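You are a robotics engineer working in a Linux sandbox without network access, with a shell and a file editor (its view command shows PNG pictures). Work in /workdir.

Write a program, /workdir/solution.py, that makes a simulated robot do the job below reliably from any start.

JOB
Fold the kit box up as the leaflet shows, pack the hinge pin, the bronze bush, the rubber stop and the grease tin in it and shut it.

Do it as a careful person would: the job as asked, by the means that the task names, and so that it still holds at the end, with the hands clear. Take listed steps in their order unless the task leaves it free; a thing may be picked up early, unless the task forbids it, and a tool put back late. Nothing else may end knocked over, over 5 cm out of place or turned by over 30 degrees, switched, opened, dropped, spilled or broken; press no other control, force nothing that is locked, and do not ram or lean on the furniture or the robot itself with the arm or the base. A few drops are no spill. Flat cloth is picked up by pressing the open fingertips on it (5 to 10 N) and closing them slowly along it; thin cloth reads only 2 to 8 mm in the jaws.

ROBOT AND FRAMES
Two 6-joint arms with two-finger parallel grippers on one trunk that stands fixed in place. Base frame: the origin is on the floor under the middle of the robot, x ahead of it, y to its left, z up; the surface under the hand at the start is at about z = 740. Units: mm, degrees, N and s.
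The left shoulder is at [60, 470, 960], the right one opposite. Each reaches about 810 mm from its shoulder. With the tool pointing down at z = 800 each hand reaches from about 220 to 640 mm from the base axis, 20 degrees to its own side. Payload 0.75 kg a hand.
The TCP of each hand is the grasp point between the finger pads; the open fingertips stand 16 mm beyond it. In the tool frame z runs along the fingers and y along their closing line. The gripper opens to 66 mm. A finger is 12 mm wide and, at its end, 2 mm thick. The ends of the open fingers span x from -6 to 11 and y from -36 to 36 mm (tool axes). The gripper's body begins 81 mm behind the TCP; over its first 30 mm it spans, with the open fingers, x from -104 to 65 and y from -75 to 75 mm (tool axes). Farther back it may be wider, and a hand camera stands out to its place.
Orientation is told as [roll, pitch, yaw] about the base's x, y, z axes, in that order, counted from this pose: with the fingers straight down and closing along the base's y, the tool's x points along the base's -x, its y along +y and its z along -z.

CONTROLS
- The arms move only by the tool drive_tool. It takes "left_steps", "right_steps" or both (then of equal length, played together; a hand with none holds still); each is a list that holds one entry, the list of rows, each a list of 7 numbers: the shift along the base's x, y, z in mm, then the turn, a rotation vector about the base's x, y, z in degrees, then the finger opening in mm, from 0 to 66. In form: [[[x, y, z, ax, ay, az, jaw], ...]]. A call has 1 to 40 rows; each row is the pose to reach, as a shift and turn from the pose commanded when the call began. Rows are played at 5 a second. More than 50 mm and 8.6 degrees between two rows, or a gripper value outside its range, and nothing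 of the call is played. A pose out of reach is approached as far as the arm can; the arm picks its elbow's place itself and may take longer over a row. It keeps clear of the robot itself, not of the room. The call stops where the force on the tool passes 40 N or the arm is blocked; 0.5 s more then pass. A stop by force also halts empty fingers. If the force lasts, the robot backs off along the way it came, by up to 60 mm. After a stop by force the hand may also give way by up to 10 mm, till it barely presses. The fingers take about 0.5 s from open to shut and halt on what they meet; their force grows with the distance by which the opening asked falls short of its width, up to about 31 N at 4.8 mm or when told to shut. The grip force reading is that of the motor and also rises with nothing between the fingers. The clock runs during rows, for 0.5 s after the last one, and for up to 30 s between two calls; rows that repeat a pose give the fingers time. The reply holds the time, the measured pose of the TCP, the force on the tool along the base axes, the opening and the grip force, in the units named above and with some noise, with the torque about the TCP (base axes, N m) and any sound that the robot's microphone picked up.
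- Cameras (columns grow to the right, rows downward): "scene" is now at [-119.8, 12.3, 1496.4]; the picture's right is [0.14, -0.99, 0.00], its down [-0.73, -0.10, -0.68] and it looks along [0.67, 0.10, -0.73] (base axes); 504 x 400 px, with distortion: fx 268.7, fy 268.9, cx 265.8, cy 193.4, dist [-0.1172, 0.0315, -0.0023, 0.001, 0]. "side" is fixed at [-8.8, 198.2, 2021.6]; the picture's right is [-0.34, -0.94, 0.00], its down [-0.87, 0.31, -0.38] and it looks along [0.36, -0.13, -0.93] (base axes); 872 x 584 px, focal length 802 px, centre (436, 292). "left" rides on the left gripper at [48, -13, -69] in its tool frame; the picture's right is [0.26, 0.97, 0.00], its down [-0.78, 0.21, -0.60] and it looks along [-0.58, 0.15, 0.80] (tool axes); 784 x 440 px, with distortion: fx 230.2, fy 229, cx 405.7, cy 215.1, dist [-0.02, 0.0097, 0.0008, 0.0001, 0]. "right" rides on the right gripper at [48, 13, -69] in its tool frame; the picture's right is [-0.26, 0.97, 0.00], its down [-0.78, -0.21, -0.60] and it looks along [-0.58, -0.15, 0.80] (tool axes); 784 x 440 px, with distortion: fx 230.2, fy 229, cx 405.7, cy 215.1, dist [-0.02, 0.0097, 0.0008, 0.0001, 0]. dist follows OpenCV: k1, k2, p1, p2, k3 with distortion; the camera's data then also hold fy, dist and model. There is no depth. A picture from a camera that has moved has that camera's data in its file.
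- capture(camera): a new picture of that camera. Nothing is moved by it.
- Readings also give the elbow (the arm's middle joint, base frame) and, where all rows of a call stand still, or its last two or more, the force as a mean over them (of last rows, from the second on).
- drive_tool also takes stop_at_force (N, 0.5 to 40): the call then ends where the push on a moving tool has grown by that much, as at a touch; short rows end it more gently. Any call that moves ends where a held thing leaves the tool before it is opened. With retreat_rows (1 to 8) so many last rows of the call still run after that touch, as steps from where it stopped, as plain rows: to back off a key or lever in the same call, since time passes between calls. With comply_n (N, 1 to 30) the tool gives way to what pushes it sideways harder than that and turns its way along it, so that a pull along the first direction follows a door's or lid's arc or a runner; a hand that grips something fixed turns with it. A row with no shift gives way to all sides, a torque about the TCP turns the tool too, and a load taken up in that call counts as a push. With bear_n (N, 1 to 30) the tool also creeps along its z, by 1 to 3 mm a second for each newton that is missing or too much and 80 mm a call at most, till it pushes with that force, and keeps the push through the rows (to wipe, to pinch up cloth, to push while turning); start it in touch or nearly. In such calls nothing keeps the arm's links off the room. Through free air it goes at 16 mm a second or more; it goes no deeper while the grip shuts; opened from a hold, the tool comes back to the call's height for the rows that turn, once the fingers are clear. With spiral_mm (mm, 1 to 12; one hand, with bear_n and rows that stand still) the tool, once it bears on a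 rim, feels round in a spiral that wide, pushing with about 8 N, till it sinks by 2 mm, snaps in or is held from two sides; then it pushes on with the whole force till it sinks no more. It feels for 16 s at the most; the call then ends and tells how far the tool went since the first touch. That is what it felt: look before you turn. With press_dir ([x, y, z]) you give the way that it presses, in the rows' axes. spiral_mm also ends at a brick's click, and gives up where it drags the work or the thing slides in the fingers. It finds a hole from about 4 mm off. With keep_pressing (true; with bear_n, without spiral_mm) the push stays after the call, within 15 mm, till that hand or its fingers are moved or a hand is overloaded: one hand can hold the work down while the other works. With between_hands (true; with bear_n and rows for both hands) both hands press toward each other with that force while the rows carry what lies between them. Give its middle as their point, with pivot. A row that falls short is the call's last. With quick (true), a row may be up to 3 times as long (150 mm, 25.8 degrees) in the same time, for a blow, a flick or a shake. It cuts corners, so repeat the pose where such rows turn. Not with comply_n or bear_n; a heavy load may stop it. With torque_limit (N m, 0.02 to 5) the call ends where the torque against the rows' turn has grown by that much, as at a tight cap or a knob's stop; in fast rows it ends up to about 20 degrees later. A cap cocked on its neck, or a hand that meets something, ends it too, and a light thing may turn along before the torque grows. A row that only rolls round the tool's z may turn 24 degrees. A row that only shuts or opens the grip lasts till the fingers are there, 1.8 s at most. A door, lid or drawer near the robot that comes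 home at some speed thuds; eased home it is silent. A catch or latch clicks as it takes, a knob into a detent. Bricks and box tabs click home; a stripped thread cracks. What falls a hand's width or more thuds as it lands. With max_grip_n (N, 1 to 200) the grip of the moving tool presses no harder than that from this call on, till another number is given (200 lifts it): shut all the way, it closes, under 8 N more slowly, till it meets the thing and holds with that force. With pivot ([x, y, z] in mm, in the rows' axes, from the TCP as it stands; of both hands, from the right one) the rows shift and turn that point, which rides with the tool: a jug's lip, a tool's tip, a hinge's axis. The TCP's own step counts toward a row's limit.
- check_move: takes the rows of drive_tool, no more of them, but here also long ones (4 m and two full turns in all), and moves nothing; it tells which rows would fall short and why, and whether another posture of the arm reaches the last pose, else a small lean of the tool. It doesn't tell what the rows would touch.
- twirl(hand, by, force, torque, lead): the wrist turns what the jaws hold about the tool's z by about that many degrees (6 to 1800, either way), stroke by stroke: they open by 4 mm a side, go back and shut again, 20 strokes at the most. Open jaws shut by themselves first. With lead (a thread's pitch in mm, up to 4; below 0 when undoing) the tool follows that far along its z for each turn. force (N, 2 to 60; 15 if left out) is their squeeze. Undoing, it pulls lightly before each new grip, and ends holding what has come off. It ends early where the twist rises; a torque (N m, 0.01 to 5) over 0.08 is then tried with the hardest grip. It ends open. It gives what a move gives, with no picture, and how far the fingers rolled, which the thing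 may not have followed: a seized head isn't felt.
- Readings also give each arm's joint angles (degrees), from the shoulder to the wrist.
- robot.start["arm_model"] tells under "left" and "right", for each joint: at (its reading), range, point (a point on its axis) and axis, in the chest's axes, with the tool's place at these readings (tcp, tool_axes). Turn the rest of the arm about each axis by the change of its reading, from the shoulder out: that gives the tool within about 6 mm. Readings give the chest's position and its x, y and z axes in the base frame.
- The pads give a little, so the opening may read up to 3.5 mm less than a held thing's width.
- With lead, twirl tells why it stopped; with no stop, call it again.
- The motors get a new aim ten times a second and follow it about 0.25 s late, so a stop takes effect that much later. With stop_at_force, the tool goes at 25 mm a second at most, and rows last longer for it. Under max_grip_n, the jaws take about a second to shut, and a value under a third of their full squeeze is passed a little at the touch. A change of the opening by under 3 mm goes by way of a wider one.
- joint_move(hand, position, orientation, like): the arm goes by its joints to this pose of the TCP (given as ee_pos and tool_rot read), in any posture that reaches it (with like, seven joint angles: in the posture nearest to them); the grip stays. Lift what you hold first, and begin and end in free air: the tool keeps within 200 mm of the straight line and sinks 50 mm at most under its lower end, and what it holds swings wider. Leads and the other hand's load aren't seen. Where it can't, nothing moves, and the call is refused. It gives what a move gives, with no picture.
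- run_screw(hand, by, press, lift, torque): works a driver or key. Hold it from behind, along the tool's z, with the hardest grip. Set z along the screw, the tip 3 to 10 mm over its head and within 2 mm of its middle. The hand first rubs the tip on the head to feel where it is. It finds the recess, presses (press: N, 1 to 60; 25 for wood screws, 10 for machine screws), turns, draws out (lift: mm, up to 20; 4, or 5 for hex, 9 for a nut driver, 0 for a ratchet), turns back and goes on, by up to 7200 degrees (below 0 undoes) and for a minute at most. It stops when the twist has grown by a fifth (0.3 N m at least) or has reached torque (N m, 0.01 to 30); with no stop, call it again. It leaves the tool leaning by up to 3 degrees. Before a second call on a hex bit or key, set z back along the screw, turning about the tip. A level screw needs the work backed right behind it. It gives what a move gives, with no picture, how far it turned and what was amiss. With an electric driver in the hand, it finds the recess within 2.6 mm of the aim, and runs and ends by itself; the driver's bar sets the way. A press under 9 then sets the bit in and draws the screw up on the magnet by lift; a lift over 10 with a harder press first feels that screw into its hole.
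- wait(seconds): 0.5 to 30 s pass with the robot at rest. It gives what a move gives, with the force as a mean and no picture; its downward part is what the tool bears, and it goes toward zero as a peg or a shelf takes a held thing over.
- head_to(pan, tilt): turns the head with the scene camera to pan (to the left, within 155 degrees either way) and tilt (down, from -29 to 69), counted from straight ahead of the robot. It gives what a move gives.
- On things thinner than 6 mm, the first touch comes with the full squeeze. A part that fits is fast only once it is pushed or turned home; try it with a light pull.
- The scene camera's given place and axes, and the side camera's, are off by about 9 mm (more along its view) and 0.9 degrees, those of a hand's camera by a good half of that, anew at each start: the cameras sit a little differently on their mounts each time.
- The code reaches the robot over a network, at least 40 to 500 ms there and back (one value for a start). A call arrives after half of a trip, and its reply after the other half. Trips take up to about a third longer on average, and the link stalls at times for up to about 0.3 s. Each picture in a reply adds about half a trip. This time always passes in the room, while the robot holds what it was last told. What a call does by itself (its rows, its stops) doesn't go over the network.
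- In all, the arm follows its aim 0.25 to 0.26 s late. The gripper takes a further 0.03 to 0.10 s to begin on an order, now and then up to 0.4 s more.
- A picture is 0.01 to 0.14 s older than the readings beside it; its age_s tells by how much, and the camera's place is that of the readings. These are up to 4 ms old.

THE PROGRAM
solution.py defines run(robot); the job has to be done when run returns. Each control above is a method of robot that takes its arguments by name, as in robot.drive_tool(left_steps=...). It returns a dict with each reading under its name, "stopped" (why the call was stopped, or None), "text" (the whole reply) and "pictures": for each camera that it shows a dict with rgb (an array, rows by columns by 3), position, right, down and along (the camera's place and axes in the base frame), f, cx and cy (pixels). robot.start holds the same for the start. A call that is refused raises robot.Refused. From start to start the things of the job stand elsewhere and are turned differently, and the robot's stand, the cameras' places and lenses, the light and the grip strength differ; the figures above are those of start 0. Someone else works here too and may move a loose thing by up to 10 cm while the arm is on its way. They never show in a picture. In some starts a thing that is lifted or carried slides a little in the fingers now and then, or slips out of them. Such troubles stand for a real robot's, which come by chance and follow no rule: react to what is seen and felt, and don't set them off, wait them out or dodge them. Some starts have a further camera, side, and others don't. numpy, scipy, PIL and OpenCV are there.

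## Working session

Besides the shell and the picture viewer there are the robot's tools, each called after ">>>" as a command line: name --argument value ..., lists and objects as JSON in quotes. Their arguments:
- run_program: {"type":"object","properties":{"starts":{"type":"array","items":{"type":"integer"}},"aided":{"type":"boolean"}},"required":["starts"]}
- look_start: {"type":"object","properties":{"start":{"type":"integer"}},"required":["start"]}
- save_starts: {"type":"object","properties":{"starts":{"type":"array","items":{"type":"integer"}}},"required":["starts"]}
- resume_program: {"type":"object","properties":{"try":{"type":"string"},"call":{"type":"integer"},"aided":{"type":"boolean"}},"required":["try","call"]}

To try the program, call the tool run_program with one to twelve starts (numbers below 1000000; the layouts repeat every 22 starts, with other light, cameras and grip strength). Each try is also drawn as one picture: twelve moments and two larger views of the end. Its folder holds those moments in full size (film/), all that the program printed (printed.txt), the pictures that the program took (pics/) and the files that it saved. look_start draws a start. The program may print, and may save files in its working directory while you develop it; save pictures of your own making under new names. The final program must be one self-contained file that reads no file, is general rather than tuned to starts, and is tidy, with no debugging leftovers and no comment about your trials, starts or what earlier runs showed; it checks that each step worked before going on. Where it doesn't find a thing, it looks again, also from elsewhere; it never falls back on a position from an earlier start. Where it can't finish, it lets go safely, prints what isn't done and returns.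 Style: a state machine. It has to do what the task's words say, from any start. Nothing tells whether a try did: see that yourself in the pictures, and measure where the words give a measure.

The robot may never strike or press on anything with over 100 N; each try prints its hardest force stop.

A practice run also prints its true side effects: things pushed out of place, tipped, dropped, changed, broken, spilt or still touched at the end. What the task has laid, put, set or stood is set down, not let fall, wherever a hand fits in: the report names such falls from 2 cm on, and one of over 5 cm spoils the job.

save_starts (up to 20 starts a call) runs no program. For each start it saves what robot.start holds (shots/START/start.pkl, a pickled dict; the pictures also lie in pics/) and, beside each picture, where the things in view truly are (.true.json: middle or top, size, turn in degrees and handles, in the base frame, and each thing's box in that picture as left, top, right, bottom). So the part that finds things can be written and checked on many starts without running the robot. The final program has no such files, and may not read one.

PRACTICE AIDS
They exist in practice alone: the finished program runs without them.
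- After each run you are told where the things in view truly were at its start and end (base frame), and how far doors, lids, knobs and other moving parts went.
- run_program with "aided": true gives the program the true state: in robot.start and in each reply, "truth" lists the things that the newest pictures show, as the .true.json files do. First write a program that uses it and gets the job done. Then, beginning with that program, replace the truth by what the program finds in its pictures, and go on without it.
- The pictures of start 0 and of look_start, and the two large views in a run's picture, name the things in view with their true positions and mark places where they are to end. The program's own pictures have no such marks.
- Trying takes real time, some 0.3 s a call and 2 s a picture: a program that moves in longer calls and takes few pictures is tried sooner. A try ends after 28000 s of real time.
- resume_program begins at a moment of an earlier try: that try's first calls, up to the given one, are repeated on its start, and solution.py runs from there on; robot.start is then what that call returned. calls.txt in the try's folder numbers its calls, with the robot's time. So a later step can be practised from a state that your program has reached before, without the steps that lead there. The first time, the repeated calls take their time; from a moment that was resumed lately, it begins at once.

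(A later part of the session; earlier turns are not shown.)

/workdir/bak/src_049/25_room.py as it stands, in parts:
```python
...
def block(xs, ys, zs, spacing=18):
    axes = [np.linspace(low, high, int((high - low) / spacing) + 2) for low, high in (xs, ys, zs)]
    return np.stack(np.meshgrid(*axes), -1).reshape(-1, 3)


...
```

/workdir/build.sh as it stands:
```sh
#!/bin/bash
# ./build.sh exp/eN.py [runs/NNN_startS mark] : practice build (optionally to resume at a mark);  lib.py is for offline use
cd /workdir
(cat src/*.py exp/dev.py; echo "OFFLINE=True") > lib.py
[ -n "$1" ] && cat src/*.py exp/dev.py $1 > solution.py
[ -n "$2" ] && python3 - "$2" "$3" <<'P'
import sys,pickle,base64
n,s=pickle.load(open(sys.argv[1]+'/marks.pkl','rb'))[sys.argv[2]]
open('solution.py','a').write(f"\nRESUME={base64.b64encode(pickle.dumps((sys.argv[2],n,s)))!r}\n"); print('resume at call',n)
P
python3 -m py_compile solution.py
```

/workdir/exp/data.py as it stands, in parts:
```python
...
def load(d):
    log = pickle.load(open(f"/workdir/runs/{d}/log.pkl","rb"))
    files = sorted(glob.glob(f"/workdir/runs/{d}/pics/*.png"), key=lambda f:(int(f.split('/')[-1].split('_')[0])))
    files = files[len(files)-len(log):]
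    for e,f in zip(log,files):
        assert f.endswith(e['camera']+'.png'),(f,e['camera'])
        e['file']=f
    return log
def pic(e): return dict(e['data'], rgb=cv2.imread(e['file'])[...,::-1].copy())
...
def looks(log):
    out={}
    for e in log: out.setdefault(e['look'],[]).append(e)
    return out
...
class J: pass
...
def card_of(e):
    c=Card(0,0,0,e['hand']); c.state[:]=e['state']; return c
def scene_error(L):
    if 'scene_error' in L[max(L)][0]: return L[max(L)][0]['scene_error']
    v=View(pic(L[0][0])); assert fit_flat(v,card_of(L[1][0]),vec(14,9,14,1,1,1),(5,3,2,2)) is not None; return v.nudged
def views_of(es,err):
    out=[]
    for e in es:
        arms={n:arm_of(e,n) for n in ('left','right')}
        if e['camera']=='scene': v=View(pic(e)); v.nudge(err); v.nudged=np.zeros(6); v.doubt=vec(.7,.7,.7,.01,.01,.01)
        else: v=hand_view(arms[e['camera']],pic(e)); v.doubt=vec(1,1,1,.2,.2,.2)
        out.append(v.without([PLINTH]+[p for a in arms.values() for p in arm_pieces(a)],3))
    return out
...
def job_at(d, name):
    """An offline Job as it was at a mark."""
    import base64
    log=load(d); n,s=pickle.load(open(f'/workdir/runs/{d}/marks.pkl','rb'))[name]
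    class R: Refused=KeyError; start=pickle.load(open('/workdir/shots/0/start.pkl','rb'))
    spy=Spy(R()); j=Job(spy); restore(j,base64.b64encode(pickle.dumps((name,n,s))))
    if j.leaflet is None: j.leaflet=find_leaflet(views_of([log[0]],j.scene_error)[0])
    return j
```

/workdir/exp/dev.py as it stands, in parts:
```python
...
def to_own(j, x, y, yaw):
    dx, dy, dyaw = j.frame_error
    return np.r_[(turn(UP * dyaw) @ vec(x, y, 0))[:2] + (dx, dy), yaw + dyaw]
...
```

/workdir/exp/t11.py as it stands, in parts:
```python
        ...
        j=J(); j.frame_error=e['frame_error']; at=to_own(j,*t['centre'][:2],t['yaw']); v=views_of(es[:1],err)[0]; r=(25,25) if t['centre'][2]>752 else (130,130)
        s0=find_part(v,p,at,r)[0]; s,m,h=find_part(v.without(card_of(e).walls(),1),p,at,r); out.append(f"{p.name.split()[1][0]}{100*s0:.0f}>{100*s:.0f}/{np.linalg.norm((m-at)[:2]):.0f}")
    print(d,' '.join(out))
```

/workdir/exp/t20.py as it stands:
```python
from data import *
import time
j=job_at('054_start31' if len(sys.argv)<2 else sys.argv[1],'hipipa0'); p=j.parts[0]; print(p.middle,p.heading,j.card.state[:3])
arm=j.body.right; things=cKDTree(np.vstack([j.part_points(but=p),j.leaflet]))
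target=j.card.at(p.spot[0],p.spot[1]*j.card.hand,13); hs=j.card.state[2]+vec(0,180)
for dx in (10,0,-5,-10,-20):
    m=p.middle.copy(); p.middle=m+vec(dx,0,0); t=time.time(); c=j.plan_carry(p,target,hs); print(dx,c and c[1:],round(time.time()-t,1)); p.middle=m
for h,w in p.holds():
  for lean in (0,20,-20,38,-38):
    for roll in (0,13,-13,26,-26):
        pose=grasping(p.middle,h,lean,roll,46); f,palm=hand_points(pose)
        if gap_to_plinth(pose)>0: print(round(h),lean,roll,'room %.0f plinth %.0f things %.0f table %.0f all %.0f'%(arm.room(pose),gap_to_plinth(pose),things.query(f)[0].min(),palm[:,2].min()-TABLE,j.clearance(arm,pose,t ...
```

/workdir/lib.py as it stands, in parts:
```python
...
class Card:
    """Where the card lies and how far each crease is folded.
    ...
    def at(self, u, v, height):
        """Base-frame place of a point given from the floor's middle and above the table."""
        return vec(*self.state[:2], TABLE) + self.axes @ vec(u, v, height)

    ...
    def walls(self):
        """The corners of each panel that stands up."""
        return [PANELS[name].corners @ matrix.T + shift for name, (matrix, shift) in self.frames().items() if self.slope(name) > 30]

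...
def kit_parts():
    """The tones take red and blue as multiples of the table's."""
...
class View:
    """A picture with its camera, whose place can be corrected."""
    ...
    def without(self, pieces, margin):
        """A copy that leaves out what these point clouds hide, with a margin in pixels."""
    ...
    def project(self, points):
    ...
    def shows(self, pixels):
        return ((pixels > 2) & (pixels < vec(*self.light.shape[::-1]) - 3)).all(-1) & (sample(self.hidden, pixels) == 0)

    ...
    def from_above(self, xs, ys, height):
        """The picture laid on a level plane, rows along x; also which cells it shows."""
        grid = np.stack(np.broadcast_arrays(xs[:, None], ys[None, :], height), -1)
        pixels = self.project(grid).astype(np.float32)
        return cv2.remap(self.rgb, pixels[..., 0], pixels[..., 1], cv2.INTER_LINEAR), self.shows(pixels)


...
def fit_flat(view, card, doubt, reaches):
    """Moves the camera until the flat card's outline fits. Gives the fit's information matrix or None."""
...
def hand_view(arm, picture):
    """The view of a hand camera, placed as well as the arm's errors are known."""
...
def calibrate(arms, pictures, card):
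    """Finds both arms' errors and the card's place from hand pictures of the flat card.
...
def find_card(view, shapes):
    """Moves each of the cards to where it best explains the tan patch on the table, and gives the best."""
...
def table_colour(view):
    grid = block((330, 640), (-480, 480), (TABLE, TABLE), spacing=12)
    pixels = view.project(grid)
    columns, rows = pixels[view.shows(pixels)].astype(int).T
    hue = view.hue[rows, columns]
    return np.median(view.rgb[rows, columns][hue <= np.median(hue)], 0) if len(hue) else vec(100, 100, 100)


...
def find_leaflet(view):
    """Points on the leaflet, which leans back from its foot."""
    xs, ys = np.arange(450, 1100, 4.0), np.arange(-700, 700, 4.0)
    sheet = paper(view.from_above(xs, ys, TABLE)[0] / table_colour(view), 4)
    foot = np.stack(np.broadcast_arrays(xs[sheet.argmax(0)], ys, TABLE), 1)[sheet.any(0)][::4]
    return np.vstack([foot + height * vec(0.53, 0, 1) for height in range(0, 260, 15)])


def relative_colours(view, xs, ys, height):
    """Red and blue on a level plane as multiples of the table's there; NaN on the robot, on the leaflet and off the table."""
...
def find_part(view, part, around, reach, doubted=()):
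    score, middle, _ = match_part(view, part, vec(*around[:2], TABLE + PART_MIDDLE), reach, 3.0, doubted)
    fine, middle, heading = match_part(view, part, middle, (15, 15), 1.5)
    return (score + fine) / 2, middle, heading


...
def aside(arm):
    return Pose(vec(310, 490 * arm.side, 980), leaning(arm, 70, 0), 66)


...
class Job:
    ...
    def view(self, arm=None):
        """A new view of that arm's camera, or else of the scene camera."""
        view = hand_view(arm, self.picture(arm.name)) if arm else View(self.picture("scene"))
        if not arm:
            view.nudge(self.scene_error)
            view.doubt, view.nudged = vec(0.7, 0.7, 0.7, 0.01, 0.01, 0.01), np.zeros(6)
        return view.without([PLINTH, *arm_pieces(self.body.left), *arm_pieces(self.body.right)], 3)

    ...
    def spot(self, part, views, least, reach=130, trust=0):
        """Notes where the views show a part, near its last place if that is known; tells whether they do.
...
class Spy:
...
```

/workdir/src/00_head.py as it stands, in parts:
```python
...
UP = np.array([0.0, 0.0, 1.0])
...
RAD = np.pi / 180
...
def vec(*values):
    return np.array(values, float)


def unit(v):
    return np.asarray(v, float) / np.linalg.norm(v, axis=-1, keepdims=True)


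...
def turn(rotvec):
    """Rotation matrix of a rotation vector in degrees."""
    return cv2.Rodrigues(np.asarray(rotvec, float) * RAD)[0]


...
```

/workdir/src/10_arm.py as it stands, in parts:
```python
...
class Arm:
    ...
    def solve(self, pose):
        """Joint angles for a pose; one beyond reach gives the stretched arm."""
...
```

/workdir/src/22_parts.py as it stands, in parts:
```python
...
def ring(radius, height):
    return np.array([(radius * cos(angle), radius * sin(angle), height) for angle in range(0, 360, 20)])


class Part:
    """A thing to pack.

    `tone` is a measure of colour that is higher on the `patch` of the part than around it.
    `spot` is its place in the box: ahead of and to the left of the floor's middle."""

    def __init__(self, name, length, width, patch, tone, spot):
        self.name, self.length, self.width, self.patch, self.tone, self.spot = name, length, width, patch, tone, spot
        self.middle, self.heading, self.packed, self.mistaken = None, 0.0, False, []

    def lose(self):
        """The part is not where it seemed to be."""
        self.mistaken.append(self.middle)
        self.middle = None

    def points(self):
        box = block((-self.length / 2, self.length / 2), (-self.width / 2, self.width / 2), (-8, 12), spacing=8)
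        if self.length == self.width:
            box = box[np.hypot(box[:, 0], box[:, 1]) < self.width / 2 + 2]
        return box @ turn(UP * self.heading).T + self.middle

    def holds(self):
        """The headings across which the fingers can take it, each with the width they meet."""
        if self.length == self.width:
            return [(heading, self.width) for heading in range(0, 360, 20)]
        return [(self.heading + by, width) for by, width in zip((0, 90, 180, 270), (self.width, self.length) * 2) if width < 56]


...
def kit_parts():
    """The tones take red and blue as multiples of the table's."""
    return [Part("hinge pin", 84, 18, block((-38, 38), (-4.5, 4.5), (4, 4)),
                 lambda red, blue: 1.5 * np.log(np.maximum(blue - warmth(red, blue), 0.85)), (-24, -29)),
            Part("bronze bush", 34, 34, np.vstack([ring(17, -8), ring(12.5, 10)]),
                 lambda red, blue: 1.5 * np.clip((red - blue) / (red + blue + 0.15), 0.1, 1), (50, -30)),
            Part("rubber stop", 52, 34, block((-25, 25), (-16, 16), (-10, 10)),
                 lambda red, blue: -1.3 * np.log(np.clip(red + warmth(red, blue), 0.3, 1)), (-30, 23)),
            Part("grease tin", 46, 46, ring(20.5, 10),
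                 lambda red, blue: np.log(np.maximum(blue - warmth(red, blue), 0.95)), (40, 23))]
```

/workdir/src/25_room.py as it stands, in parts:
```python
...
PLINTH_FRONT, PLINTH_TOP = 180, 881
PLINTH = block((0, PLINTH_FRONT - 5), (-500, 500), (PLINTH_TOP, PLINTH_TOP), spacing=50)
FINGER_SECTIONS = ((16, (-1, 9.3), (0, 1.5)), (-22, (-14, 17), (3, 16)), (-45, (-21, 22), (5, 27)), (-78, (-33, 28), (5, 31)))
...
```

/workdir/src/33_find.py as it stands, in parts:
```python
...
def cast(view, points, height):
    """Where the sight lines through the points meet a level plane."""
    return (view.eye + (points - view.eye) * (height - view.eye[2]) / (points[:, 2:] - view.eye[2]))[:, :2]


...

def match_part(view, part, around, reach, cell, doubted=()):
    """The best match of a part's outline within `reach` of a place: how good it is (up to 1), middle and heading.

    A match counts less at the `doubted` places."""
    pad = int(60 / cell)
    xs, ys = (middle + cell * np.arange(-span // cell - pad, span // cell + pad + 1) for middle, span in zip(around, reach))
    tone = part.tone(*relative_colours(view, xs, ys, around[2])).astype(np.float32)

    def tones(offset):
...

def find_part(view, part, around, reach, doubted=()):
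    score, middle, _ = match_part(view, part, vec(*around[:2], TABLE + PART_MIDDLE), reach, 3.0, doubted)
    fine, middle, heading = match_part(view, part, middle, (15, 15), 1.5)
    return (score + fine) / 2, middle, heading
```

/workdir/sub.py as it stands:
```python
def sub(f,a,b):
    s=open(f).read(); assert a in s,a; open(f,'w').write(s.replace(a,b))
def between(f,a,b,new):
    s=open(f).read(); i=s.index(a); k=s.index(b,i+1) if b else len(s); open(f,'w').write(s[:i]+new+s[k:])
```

```bash
cd /workdir/exp; python3 t20.py 053_start31
```

```text
[ 277.8 -357.6  750. ] -74.70089032933178 [426.5 -33.1  -2.8]
  File "/workdir/exp/t20.py", line 7, in <module>
    m=p.middle.copy(); p.middle=m+vec(dx,0,0); t=time.time(); c=j.plan_carry(p,target,hs); print(dx,c and c[1:],round(time.time()-t,1)); p.middle=m
                                                                ~~~~~~~~~~~~^^^^^^^^^^^^^
  File "/workdir/lib.py", line 1709, in plan_carry
    pick = max((self.clearance(arm, grasping(part.middle, heading, lean, roll, self.gape(part, width)), things)
                - (width - part.width) / 3, heading, width) for heading, width in part.holds())
  File "/workdir/lib.py", line 1709, in <genexpr>
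    pick = max((self.clearance(arm, grasping(part.middle, heading, lean, roll, self.gape(part, width)), things)
                                                                               ~~~~~~~~~^^^^^^^^^^^^^
  File "/workdir/lib.py", line 1718, in gape
    return min(66, width + (14 if self.in_box(part.middle) else 28))
                                  ~~~~~~~~~~~^^^^^^^^^^^^^
  File "/workdir/lib.py", line 1261, in in_box
    return self.locked and (np.abs(self.card.local(point)[:2]) < (88, 72)).all()
           ^^^^^^^^^^^
  File "/workdir/lib.py", line 1250, in locked
    return bool(self.card.fixed) and self.card["front"] > 70
                ^^^^^^^^^^^^^^^
AttributeError: 'Card' object has no attribute 'fixed'
```

```bash
cd /workdir/exp; sed -i 's/^    if j.leaflet is None: j.leaflet=find/    if not hasattr(j.card,"fixed"): j.card.fixed=tuple(HELD_BY_TABS)\n&/' data.py; python3 t20.py 053_start31
```

```text
[ 277.8 -357.6  750. ] -74.70089032933178 [426.5 -33.1  -2.8]
10 ((np.float64(105.29910967066822), 0, 0), (np.float64(-2.775131285000667), 0, 0), 18) 0.2
0 ((np.float64(105.29910967066822), 0, 13), (np.float64(177.22486871499933), 0, 13), 18) 0.1
-5 ((np.float64(105.29910967066822), 0, 13), (np.float64(177.22486871499933), 0, 13), 18) 0.1
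-10 ((np.float64(105.29910967066822), 0, 13), (np.float64(177.22486871499933), 0, 13), 18) 0.1
-20 ((np.float64(105.29910967066822), 0, 13), (np.float64(177.22486871499933), 0, 13), 18) 0.3
-75 0 0 room 15 plinth 14 things 23 table 84 all -0 [ 28.  14. 143.   0.  23. -77.] [6, 6]
-75 0 -13 room 33 plinth 37 things 16 table 82 all 13 [ 26.  19. 133.   4.  41. -82.] [12, 0]
-75 0 -26 room 44 plinth 65 things 8 table 68 all 7 [ 25.  26. 123.   5.  57. -84.] [-60, 0]
-75 20 0 room 21 plinth 23 things 26 table 60 all 9 [  11.   16.  144.   45.   29. -136.] [3, 3]
-75 20 -13 room 35 plinth 49 things 21 table 59 all 13 [  11.   20.  135.   29.   43. -116.] [-60, -1]
-75 20 -26 room 43 plinth 79 things 14 table 54 all 13 [  12.   27.  124.   22.   58. -105.] [-61, -50]
-75 -20 0 room 28 plinth 4 things 22 table 78 all -10 [ 43.  19. 138. -31.  36. -35.] [2, 2]
-75 -20 -13 room 41 plinth 25 things 16 table 69 all 11 [ 40.  23. 129. -17.  49. -54.] [7, -1]
-75 -20 -26 room 41 plinth 48 things 8 table 52 all 7 [ 37.  29. 119. -11.  63. -65.] [-6, -1]
-75 38 0 room 15 plinth 32 things 29 table 33 all 12 [  -2.   24.  141.   57.   44. -160.] [-62, -5]
-75 38 13 room 1 plinth 12 things 35 table 32 all -51 [ -7.  22. 149.  73.  42. 174.] [-52, -2]
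-75 38 -13 room 37 plinth 58 things 26 table 32 all 13 [  -1.   26.  133.   43.   53. -138.] [-62, -2]
-75 38 -26 room 39 plinth 81 things 20 table 30 all 13 [   0.   31.  124.   34.   64. -122.] [-63, -2]
-75 -38 -13 room 39 plinth 14 things 16 table 32 all -0 [ 49.  31. 123. -28.  61. -39.] [0, -56]
-75 -38 -26 room 34 plinth 31 things 9 table 30 all 8 [ 47.  36. 115. -21.  72. -53.] [-8, -48]
105 0 0 room 14 plinth 21 things 23 table 84 all 6 [ 26.  14. 144.   0.  22. 101.] [6, 6]
105 0 13 room 33 plinth 43 things 16 table 82 all 13 [ 25.  19. 134.   3.  41.  97.] [0, 12]
105 0 26 room 44 plinth 71 things 8 table 68 all 7 [ 23.  26. 123.   4.  57.  95.] [0, -60]
105 20 0 room 28 plinth 10 things 21 table 60 all -4 [ 42.  18. 139. -31.  36. 144.] [3, 3]
105 20 13 room 41 plinth 33 things 16 table 59 all 13 [ 38.  22. 130. -18.  49. 125.] [-3, 1]
105 20 26 room 41 plinth 58 things 9 table 54 all 8 [ 36.  29. 120. -11.  63. 114.] [-11, -4]
105 -20 0 room 21 plinth 29 things 26 table 78 all 13 [  9.  17. 144.  45.  29.  43.] [2, 2]
105 -20 13 room 35 plinth 53 things 22 table 69 all 13 [ 10.  21. 135.  28.  43.  63.] [-1, -60]
105 -20 -13 room 14 plinth 7 things 33 table 69 all -8 [  7.  13. 153.  81.  22.   1.] [7, -1]
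105 -20 26 room 43 plinth 79 things 15 table 52 all 13 [ 10.  27. 125.  21.  58.  74.] [-51, -61]
105 38 0 room 16 plinth 2 things 21 table 33 all -13 [ 52.  27. 132. -38.  53. 159.] [-62, -5]
105 38 13 room 35 plinth 22 things 16 table 32 all 8 [ 48.  30. 124. -28.  62. 140.] [-52, -2]
105 38 26 room 35 plinth 43 things 10 table 30 all 9 [ 46.  35. 115. -22.  72. 126.] [-45, -13]
105 -38 0 room 36 plinth 37 things 29 table 32 all 13 [ -4.  25. 141.  57.  44.  19.] [-1, -63]
105 -38 13 room 42 plinth 59 things 27 table 32 all 13 [ -2.  28. 133.  42.  53.  41.] [-1, -63]
105 -38 -13 room 30 plinth 20 things 35 table 32 all 6 [ -8.  23. 148.  73.  42.  -7.] [0, -56]
105 -38 26 room 38 plinth 81 things 22 table 30 all 13 [ -1.  32. 124.  34.  63.  57.] [-1, -63]
105 -38 -26 room 24 plinth 1 things 43 table 30 all -13 [-14.  25. 154.  89.  45. -36.] [-8, -48]
```

```bash
cd /workdir/exp; ls ../runs/057_start53/pics | grep png | sort -n | head -40 | tr '\n' ' '; cat ../runs/057_start53/pics/990_scene.json | head -c 900; echo; head -c 900 ../runs/057_start53/pics/991_right.json; cat part.py
```

```text
000_left.png 000_right.png 000_scene.png 000_side.png 005_scene.png 007_left.png 010_left.png 012_left.png 015_left.png 017_left.png 020_left.png 024_left.png 028_right.png 031_right.png 033_right.png 036_right.png 038_right.png 041_right.png 045_right.png 048_scene.png 053_scene.png 054_left.png 055_right.png 056_scene.png 059_scene.png 061_left.png 064_left.png 066_left.png 070_right.png 073_right.png 075_right.png 082_scene.png 083_left.png 084_right.png 086_scene.png 087_left.png 088_right.png 103_scene.png 104_left.png 105_right.png {"position": [-124.1, 0.0, 1489.4], "right": [0.0002, -1.0, 0.0], "down": [-0.7882, -0.0001, -0.6154], "along": [0.6154, 0.0001, -0.7882], "f":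 228.7, "cx": 265.8, "cy": 193.4, "fy": 228.9, "dist": [-0.1172, 0.0315, -0.0023, 0.001, 0], "model": "radial", "age_s": 0.045}
{"position": [293.7, -245.9, 909.7], "right": [0.2181, 0.9749, 0.0463], "down": [0.5792, -0.1675, 0.7978], "along": [0.7855, -0.1473, -0.6011], "f": 230.2, "cx": 405.7, "cy": 215.1, "fy": 229.0, "dist": [-0.02, 0.0097, 0.0008, 0.0001, 0], "model": "radial", "age_s": 0.03}UNTIL = "fasilo"; MOST = 3
```

```bash
cd /workdir/exp; cat > un.py <<'E'
"""Unaided runs: pictures only."""
from data import *
import json, os, lib
lib.note=lambda *a:None
def pics(d):
    out=[]
    for f in sorted(glob.glob(f'/workdir/runs/{d}/pics/*.png'),key=lambda f:int(os.path.basename(f).split('_')[0])):
        n,cam=os.path.basename(f)[:-4].split('_')
        if int(n): out.append(dict(n=int(n),camera=cam,file=f,data={k:np.array(v) if isinstance(v,list) else v for k,v in json.load(open(f[:-3]+'json')).items()}))
    return out
class R: Refused=KeyError; start=pickle.load(open('/workdir/shots/0/start.pkl','rb'))
def surveyed(P):
    j=Job(Spy(R())); arms=j.body.arms
    shapes=[Card(420,0,yaw,hand) for hand in (1,-1) for yaw in range(-88,90,4)]
    j.card=find_card(View(pic(P[0])),shapes); ps={a:[pic(e) for e in P[1:15] if e['camera']==a.name] for a in arms}
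    for _ in range(2): calibrate(arms,ps,j.card)
    s=View(pic(P[15])); fit_flat(s,j.card,vec(14,9,14,1,1,1),(5,3,2,2)); j.scene_error,j.leaflet=s.nudged,find_leaflet(s)
    j.lid_arm,j.front_arm=arms[::j.card.hand]; return j
def groups(P):
    G=[]
    for e in P[16:]:
        if G and G[-1][-1]['n']==e['n']-1 and e['camera']!='scene': G[-1].append(e)
        else: G.append([e])
    return G
def uviews(j,g):
    for e in g:
        if e['camera']!='scene': a=getattr(j.body,e['camera']); a.joints=hand_view(a,pic(e)).joints
    out=[]
    for e in g:
        j.picture=lambda c:pic(e); out.append(j.view(None if e['camera']=='scene' else getattr(j.body,e['camera'])))
    return out
E
cat > t21.py <<'E'
from un import *
P=pics(sys.argv[1]); j=surveyed(P); p=j.parts[int(sys.argv[2])]; G=groups(P); print(j.card.state[:3],j.leaflet.min(0),j.leaflet.max(0))
uviews(j,G[0]); v=uviews(j,G[1])
for a in j.body.arms: a.joints=a.solve(aside(a))
v+=uviews(j,G[2]); print(j.spot(p,v,0.7),p.middle,p.heading)
for g in G[3:]:
    if len(g)==3 and p.middle is not None and g[0]['n']<int(sys.argv[3]):
        old=p.middle; vs=uviews(j,g)
        if j.spot(p,vs,0.7) and np.linalg.norm(old-p.middle)>5: print(g[0]['n'],p.middle,round(p.heading))
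E
python3 t21.py 057_start53 0 680
```

```text
[337.7  -8.9 -18. ] [ 602. -536.  740.] [1233.2   72.   995. ]
False None 0.0
```

```bash
cd /workdir/exp; cat > t22.py <<'E'
from un import *
P=pics('057_start53'); j=surveyed(P); p=j.parts[0]; G=groups(P); rows=[]; at=vec(272,-363,750)
for g in G[:9]:
    if g[0]['n']==59:
        for a in j.body.arms: a.joints=a.solve(aside(a))
    v=uviews(j,g)[0]; print(g[0]['n'],g[0]['camera'],find_part(v,p,(480,0),(300,620)),find_part(v,p,at,(9,9)))
    if g[0]['n'] in (56,59,70):
        xs,ys=at[0]+np.arange(-90,90,1.5),at[1]+np.arange(-90,90,1.5)
        rgb,_=v.from_above(xs,ys,750); tone=p.tone(*relative_colours(v,xs,ys,750)); gg=np.clip(np.nan_to_num(tone,nan=-1)*150+100,0,255).astype(np.uint8)
        rows.append(np.vstack([cv2.resize(x,(300,300),interpolation=cv2.INTER_CUBIC) for x in (np.clip(rgb,0,255).astype(np.uint8)[::-1,::-1],np.dstack([gg]*3)[::-1,::-1])]))
cv2.imwrite('/tmp/a.png',np.hstack(rows)[...,::-1])
E
python3 t22.py | sed 's/np.float..//g; s/array//g'
```

```text
53 scene ((0.58211756), ([ 618.8, -228.5,  750. ]), (74.57207754672288)) ((0.19678718), ([ 275.1, -358.3,  750. ]), (-79.82021946878798))
56 scene ((0.57901156), ([ 618.8, -228.5,  750. ]), (74.60597712280645)) ((0.1937811), ([ 274.7, -358.2,  750. ]), (-80.10939307688473))
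59 scene ((0.5856032), ([ 279. , -358.5,  750. ]), (-76.5)) ((0.60020995), ([ 279. , -358.5,  750. ]), (-76.5))
61 left ((0.3245487), ([ 442.5, -586.5,  750. ]), (-82.67098223890879)) ((0.0), ([ 257.8, -377.2,  750. ]), (52.01812173396324))
64 left ((0.39698166), ([674.7, 191.2, 750. ]), (55.80877364315895)) ((0.0), ([ 257.8, -377.2,  750. ]), (52.01812173396324))
66 left ((0.6105461), ([782.6,  52.8, 750. ]), (-15.905490736595445)) ((0.0), ([ 257.8, -377.2,  750. ]), (52.01812173396324))
70 right ((0.42865786), ([ 710.6, -368.1,  750. ]), (-16.000508928190555)) ((0.124650344), ([ 256.9, -350.4,  750. ]), (67.62391127910269))
73 right ((0.38064748), ([658.1, 543.6, 750. ]), (-1.8892770139262585)) ((0.0), ([ 257.8, -377.2,  750. ]), (52.01812173396324))
75 right ((0.5329021), ([ 730.6, -368.5,  750. ]), (-15.631335530208636)) ((0.0), ([ 257.8, -377.2,  750. ]), (52.01812173396324))
```

View /tmp/a.png

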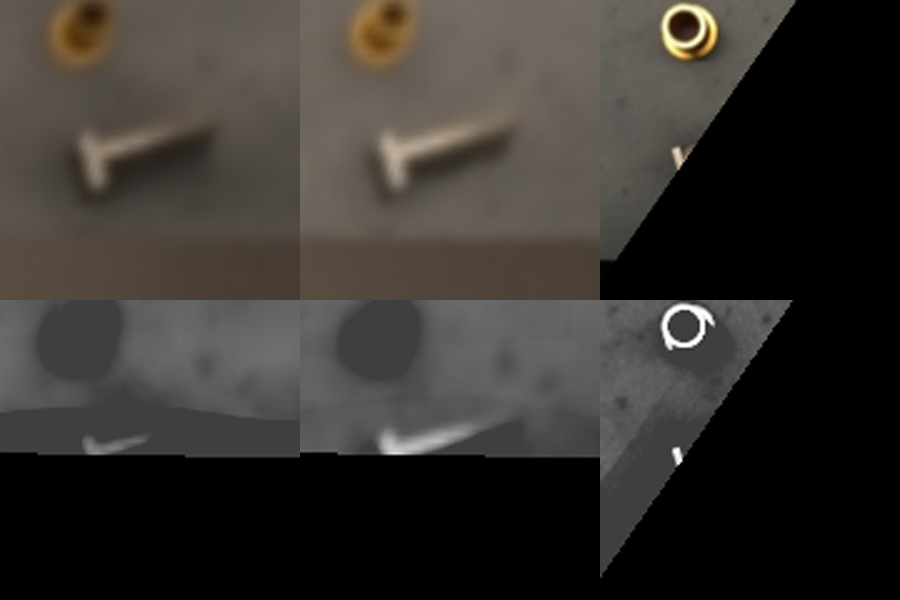

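```bash
cd /workdir/exp; cat > t23.py <<'E'
from data import *
import os
rows=[]
for d in sorted(os.listdir('../runs')):
    if d[:3] not in ('053','054'): continue
    L=looks(load(d)); err=scene_error(L); k=[k for k in L if len(L[k])==3][4]; v=views_of(L[k],err)[0]
    xs,ys=np.arange(140,210,1.),np.arange(-600,600,1.5)
    rgb,sh=v.from_above(xs,ys,881); rgb=rgb*1.8; rgb[(sh!=np.roll(sh,1,0))]=(0,255,0); rgb[::10,:20]=255; rgb[::10,390:410]=255; rgb[0]=0
    rows.append(np.clip(rgb,0,255).astype(np.uint8)[::-1,::-1])
rows=rows[:20]; cv2.imwrite('/tmp/a.png',np.hstack([np.vstack(rows[:8]),np.vstack(rows[8:16])])[...,::-1])
E
python3 t23.py
```

```text
(no output)
```

View /tmp/a.png

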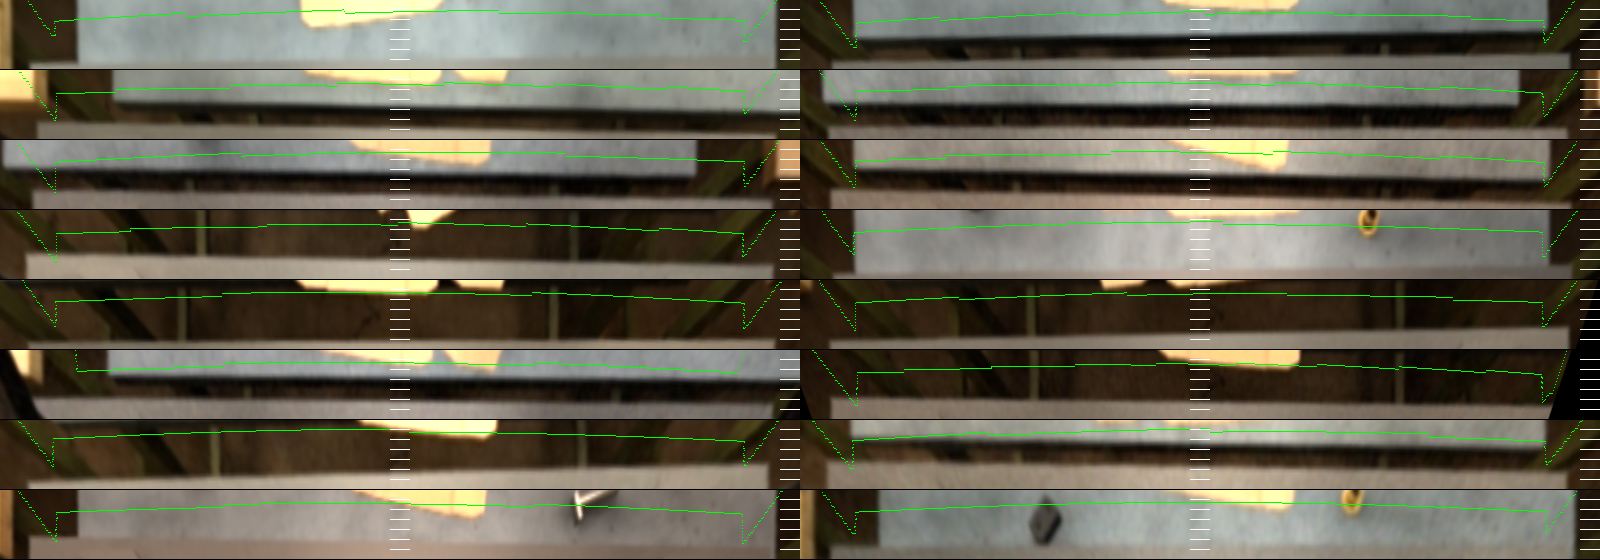

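```bash
cd /workdir; python3 - <<'E'
from sub import *
sub('src/25_room.py','block((0, PLINTH_FRONT - 5), (-500, 500),','block((0, PLINTH_FRONT - 35), (-530, 530),')
E
./build.sh; cd exp; cat > t24.py <<'E'
# cache of views with the true place of every part
from data import *
import os
out=[]
for d in sorted(os.listdir('../runs')):
    if d[:3] not in ('053','054','056'): continue
    L=looks(load(d)); err=scene_error(L); true={}
    for k,es in L.items():
        for e in es: true.update(e['true'])
        e=es[0]; tag=e['tag'] or 'xx'; last=k+1 in L and L[k+1][0]['tag']!=tag
        if not e['frame_error']: continue
        j=J(); j.frame_error=e['frame_error']
        if e['camera']=='scene': kind='scene' if tag[:4]=='pafo' and len(es)==1 or (last and tag in ('cafo0','bawaup0','nebaea0')) else None
        else: kind='far' if tag[:4]=='pafo' else tag[:2] if tag[4:6]=='pa' else None
        if not kind: continue
        at={p.name:np.r_[to_own(j,*true[p.name]['centre'][:2],true[p.name]['yaw']),true[p.name]['centre'][2]] for p in kit_parts() if p.name in true}
        out.append(dict(id=f'{d[2]}/{d[9:]}:{k}',kind=kind,e=e,err=err,at=at,first=L[0][0]))
pickle.dump(out,open('/tmp/pv.pkl','wb')); print(Counter(o['kind'] for o in out))
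E
python3 t24.py; cat > t25.py <<'E'
from data import *
D=pickle.load(open('/tmp/pv.pkl','rb')); p=kit_parts()[0]; T=[]
for o in D:
    if o['kind'] not in ('scene','hi'): continue
    v=views_of([o['e']],o['err'])[0].without(card_of(o['e']).walls(),1); at=o['at'][p.name]
    if at[3]>756 or not v.shows(v.project(vec(*at[:2],750)+block((-15,15),(-15,15),(0,0)))).all(): continue
    s=find_part(v,p,at,(9,9))[0]; g=np.stack(np.meshgrid(np.arange(-65,65,1.),np.arange(-35,35,1.),[0]),-1)[:,:,0]@turn(UP*at[2]).T+vec(*at[:2],752)
    px=v.project(g).astype(np.float32); im=np.clip(cv2.remap(v.rgb,px[...,0],px[...,1],1)/table_colour(v)*100,0,255).astype(np.uint8).copy()
    cv2.putText(im,f"{100*s:.0f}",(0,10),0,.4,(0,255,0)); T.append((o['kind'],at[3]>752,s,im))
rows=[]
for key in (('scene',False),('hi',False),('hi',True)):
    t=[x[3] for x in sorted([x for x in T if x[:2]==key],key=lambda x:x[2])]; t=(t+[t[0]*0]*30)[:30]
    rows+=[np.hstack(t[i:i+10]) for i in (0,10,20)]
cv2.imwrite('/tmp/a.png',np.vstack(rows)[...,::-1])
E
python3 t25.py
```

```text
Counter({'scene': 105, 'hi': 74, 'gr': 54, 'br': 53, 'ru': 53, 'far': 51})
```

View /tmp/a.png

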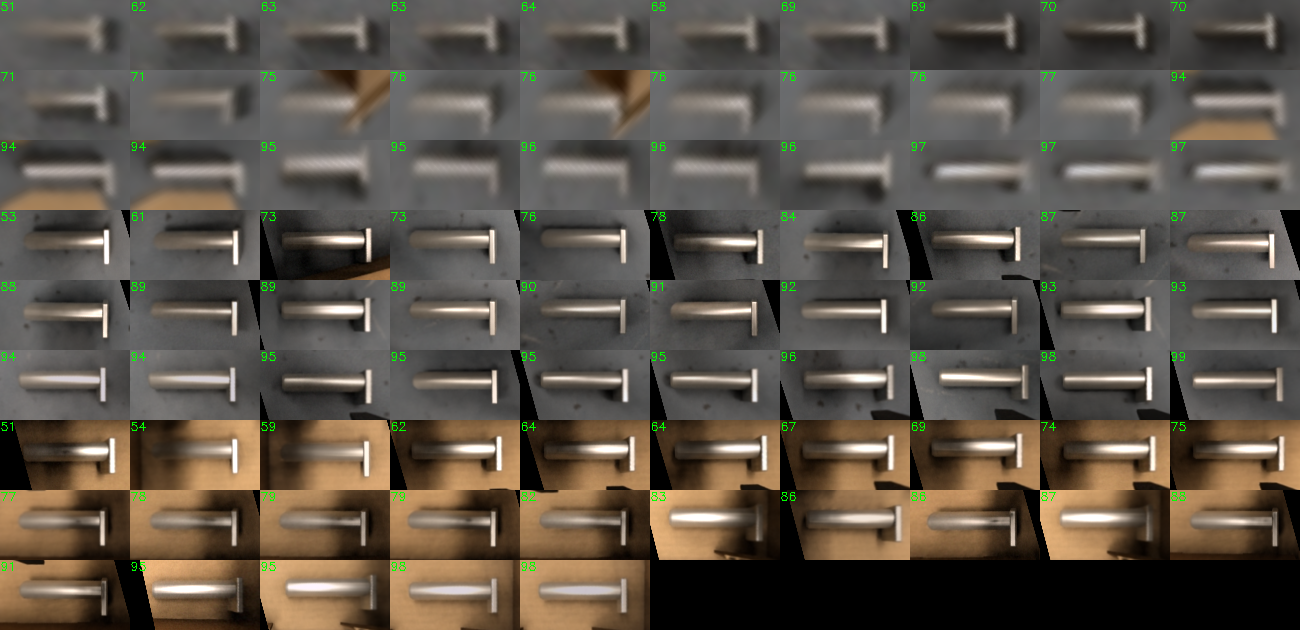

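```bash
cd /workdir; python3 - <<'E'
from sub import *
f='src/33_find.py'
between(f,'def match_part(','def find_part(','''def probes(view, part, middle, heading):
    """Pairs of places just inside and outside the outlines of a part's patches, as offsets from its middle."""
    pairs = []
    for patch, count in zip(part.patches, (28, 14)):
        outline = cast(view, patch @ turn(UP * heading).T + middle, middle[2]) - middle[:2]
        corners = cv2.convexHull(outline.astype(np.float32))[:, 0]
        sides = np.roll(corners, -1, 0) - corners
        ways = np.r_[0, np.cumsum(np.linalg.norm(sides, axis=1))]
        ways = np.interp((np.arange(count) + 0.5) / count, ways / ways[-1], np.arange(len(ways)))
        corners, sides = corners[ways.astype(int)], sides[ways.astype(int)]
        points, normals = corners + ways[:, None] % 1 * sides, unit(sides)[:, ::-1] * (1, -1)
        pairs += zip(points - 4 * normals, points + 5 * normals)
    return np.array(pairs)


def match_part(view, part, around, reach, cell, doubted=()):
    """The best match of a part's outline within `reach` of a place: how good it is (up to 1), middle and heading.

    A match counts less at the `doubted` places."""
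    pad = int(66 / cell)
    xs, ys = (middle + cell * np.arange(-span // cell - pad, span // cell + pad + 1) for middle, span in zip(around, reach))
    tone = part.tone(*relative_colours(view, xs, ys, around[2])).astype(np.float32) / 0.3
    xs, ys = xs[pad:-pad], ys[pad:-pad]
    tones = np.lib.stride_tricks.sliding_window_view(tone, (len(xs), len(ys)))
    headings, scores = np.arange(0, part.period, 3.0 * cell), []
    for heading in headings:
        pairs = pad + np.clip(np.round(probes(view, part, around, heading) / cell), -pad, pad).astype(int)
        scores.append(sum(np.nan_to_num(np.tanh(tones[tuple(inner)] - tones[tuple(outer)])) for inner, outer in pairs) / len(pairs))
    scores = np.array(scores)
    for x, y, _ in doubted:
        scores[:, np.hypot(xs[:, None] - x, ys - y) < part.length / 2] -= 0.2
    best = np.unravel_index(scores.argmax(), scores.shape)
    top = np.argwhere(scores >= scores[best] - 0.04)
    top = top[np.abs(top - best)[:, 1:].max(1) * cell < 12]
    heading = np.angle(np.exp(2j * RAD * headings[top[:, 0]]).sum(), deg=True) / 2
    return scores[best], vec(xs[top[:, 1]].mean(), ys[top[:, 2]].mean(), around[2]), heading


''')
f='src/22_parts.py'
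between(f,'    `tone` is a measure','    def lose','''    `tone` is a measure of colour that is higher on the `patches` of the part than around them; they look
    the same after a turn by `period`. `spot` is its place in the box: ahead of and to the left of the floor's middle."""

    def __init__(self, name, length, width, patches, period, tone, spot):
        self.name, self.length, self.width, self.spot = name, length, width, spot
        self.patches, self.period, self.tone = patches, period, tone
        self.middle, self.heading, self.packed, self.mistaken = None, 0.0, False, []

''')
sub(f,'block((-38, 38), (-4.5, 4.5), (4, 4)),','[block((-36, 44), (-4.5, 4.5), (4, 4)), block((37, 45), (-15, 15), (8, 8))], 360,')
sub(f,'np.vstack([ring(17, -8), ring(12.5, 10)]),','[np.vstack([ring(17, -8), ring(12.5, 10)])], 1,')
sub(f,'block((-25, 25), (-16, 16), (-10, 10)),','[block((-25, 25), (-16, 16), (-10, 10))], 180,')
sub(f,'ring(20.5, 10),','[ring(20.5, 10)], 1,')
E
./build.sh; cd exp; cat > t26.py <<'E'
from data import *
from multiprocessing import Pool
import time
D=pickle.load(open('/tmp/pv.pkl','rb'))
def mk(shaft=(-36,44),head=(37,45,15),floor=.85,w=1.4,gain=1.5,mix=0):
    p=kit_parts()[0]; p.patches=[block(shaft,(-4.5,4.5),(4,4))]+([block(head[:2],(-head[2],head[2]),(8,8))] if head else []); p.period=360 if head else 180
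    p.tone=lambda r,b: gain*np.log(np.maximum(b+mix*(r-b)-3*np.maximum(r-w*b,0),floor)); return p
def one(a):
    i,kw=a; o=D[i]; p=mk(**kw) if isinstance(kw,dict) else kit_parts()[kw]
    if o['kind'] not in ('scene','far',p.name[:2]) or p.name not in o['at']: return
    v=views_of([o['e']],o['err'])[0].without(card_of(o['e']).walls(),1); at=o['at'][p.name]
    vis=at[3]<756 and v.shows(v.project(vec(*at[:2],750)+block((-15,15),(-15,15),(0,0)))).all()
    kind=o['kind'] if len(o['kind'])>2 else 'box' if at[3]>752 else 'hover'
    t=find_part(v,p,at,(9,9)) if vis else (np.nan,at[:3]*np.nan,0); ro=[at[:3]+vec(a,b,0) for a in (-20,0,20) for b in (-20,0,20)]*5
    f=(np.nan,at) if kind=='box' or (kind in('scene','far') and i%2) or (kind=='hover' and not vis) else find_part(v,p,*((at,(130,130)) if kind=='hover' else ((480,0),(300,620))),ro)
    return kind,t[0],f[0],((t[1]-at[:3])@turn(UP*at[2]))[:2],f"{o['id']}@{f[1][0]:.0f},{f[1][1]:.0f}"
if __name__=='__main__':
  for kw in eval(sys.argv[1]):
    t0=time.time(); R=[r for r in Pool(2).map(one,[(i,kw) for i in range(len(D))]) if r]; print(kw,round(time.time()-t0))
    for kind in ('scene','far','hover','box'):
        r=[x for x in R if x[0]==kind]; t=np.array([x[1] for x in r]); f=np.array([x[2] for x in r]); e=np.array([x[3] for x in r])
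        print('  ',kind,np.isfinite(t).sum(),'true',(100*np.nanpercentile(t,(0,10,50))).round(),'off',np.nanmean(e,0),np.nanstd(e,0),*(('false',(100*np.nanpercentile(f,(50,90,100))).round(),r[np.nanargmax(f)][4]) if kind!='box' else ()))
E
python3 t26.py '[dict(shaft=(-38,38),head=None),{}]'
```

```text
{'shaft': (-38, 38), 'head': None} 14
   scene 68 true [52. 68. 97.] off [ 0.  -5.2] [2.9 1.6] false [49. 59. 64.] 4/36:16@672,-140
   far 23 true [63. 76. 97.] off [-0.4 -6.5] [3.5 3.5] false [49. 65. 73.] 6/27:74@309,-110
   hover 32 true [53. 73. 92.] off [ 2.  -5.5] [3.5 1.5] false [33. 44. 68.] 4/38:62@275,-500
   box 25 true [51. 60. 78.] off [ 2.4 -6. ] [7.7 1.6]
{} 31
   scene 68 true [42. 64. 79.] off [-2.8 -4.8] [3.7 1.7] false [36. 41. 46.] 3/25:16@288,271
   far 23 true [59. 63. 74.] off [-0.  -6.2] [5.7 4. ] false [38. 46. 54.] 6/24:76@755,8
   hover 32 true [60. 69. 81.] off [-1.8 -4.7] [2.1 1.6] false [35. 40. 53.] 4/38:62@275,-447
   box 25 true [56. 59. 66.] off [ 0.1 -5.4] [3.3 1.5]
```

```bash
cd /workdir/exp; python3 t26.py '[dict(floor=.7),dict(mix=.5),dict(mix=.5,w=1.5),dict(mix=.5,floor=.75,shaft=(-38,40),head=(35,43,14)),dict(mix=1,w=1.35,shaft=(-38,40),head=(35,43,14)),dict(mix=.5,gain=2.2,shaft=(-38,40),head=(35,43,14))]'
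```

```text
{'floor': 0.7} 30
   scene 68 true [50. 68. 81.] off [-2.8 -4.8] [3.8 1.6] false [42. 51. 54.] 6/26:50@304,-296
   far 23 true [60. 63. 75.] off [ 0.1 -6.2] [5.5 4. ] false [43. 52. 59.] 6/27:74@309,-130
   hover 32 true [72. 76. 85.] off [-2.  -4.5] [2.  1.6] false [38. 54. 57.] 6/34:75@448,-490
   box 25 true [58. 64. 73.] off [-0.3 -5. ] [3.  1.5]
{'mix': 0.5} 29
   scene 68 true [50. 69. 81.] off [-2.9 -4.8] [3.7 1.6] false [49. 57. 58.] 4/35:16@581,-72
   far 23 true [59. 64. 75.] off [ 0.1 -6.1] [5.6 3.9] false [42. 48. 55.] 6/24:76@755,9
   hover 32 true [69. 76. 85.] off [-1.9 -4.5] [2.1 1.6] false [35. 41. 52.] 4/38:62@275,-448
   box 25 true [58. 64. 69.] off [-0.2 -5. ] [3.2 1.5]
{'mix': 0.5, 'w': 1.5} 30
   scene 68 true [56. 69. 81.] off [-2.9 -4.8] [3.5 1.6] false [60. 66. 70.] 3/28:45@450,-256
   far 23 true [58. 64. 75.] off [ 0.1 -6.2] [5.7 3.9] false [42. 52. 62.] 3/25:20@580,90
   hover 32 true [69. 76. 85.] off [-1.9 -4.5] [2.1 1.6] false [35. 41. 52.] 4/38:62@275,-448
   box 25 true [58. 63. 70.] off [-0.1 -5.2] [3.3 1.6]
{'mix': 0.5, 'floor': 0.75, 'shaft': (-38, 40), 'head': (35, 43, 14)} 30
   scene 68 true [57. 72. 83.] off [-1.1 -4.7] [3.4 1.6] false [54. 62. 64.] 6/36:16@621,-43
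   far 23 true [63. 68. 79.] off [ 0.4 -5.9] [4.1 3.7] false [43. 55. 64.] 6/27:74@309,-129
   hover 32 true [73. 80. 85.] off [ 0.2 -4.5] [2.3 1.7] false [40. 50. 54.] 4/38:62@275,-475
   box 25 true [59. 66. 73.] off [ 1.4 -5.3] [3.2 1.5]
{'mix': 1, 'w': 1.35, 'shaft': (-38, 40), 'head': (35, 43, 14)} 29
   scene 68 true [56. 73. 83.] off [-1.2 -4.7] [3.4 1.7] false [61. 66. 69.] 4/41:16@569,-40
   far 23 true [62. 68. 79.] off [ 0.5 -5.9] [4.  3.6] false [42. 58. 65.] 3/25:20@581,88
   hover 32 true [74. 80. 86.] off [ 0.1 -4.5] [2.3 1.7] false [39. 43. 52.] 4/38:62@274,-477
   box 25 true [58. 65. 73.] off [ 1.5 -5.4] [3.2 1.5]
{'mix': 0.5, 'gain': 2.2, 'shaft': (-38, 40), 'head': (35, 43, 14)} 30
   scene 68 true [56. 77. 87.] off [-1.2 -4.8] [3.6 1.7] false [59. 68. 71.] 4/35:16@572,-11
   far 23 true [65. 74. 82.] off [ 0.8 -5.9] [4.6 3.8] false [48. 58. 62.] 6/24:76@667,15
   hover 32 true [72. 79. 86.] off [ 0.1 -4.5] [2.3 1.6] false [40. 47. 61.] 4/38:62@275,-475
   box 25 true [58. 65. 72.] off [ 1.5 -5.3] [3.2 1.6]
```

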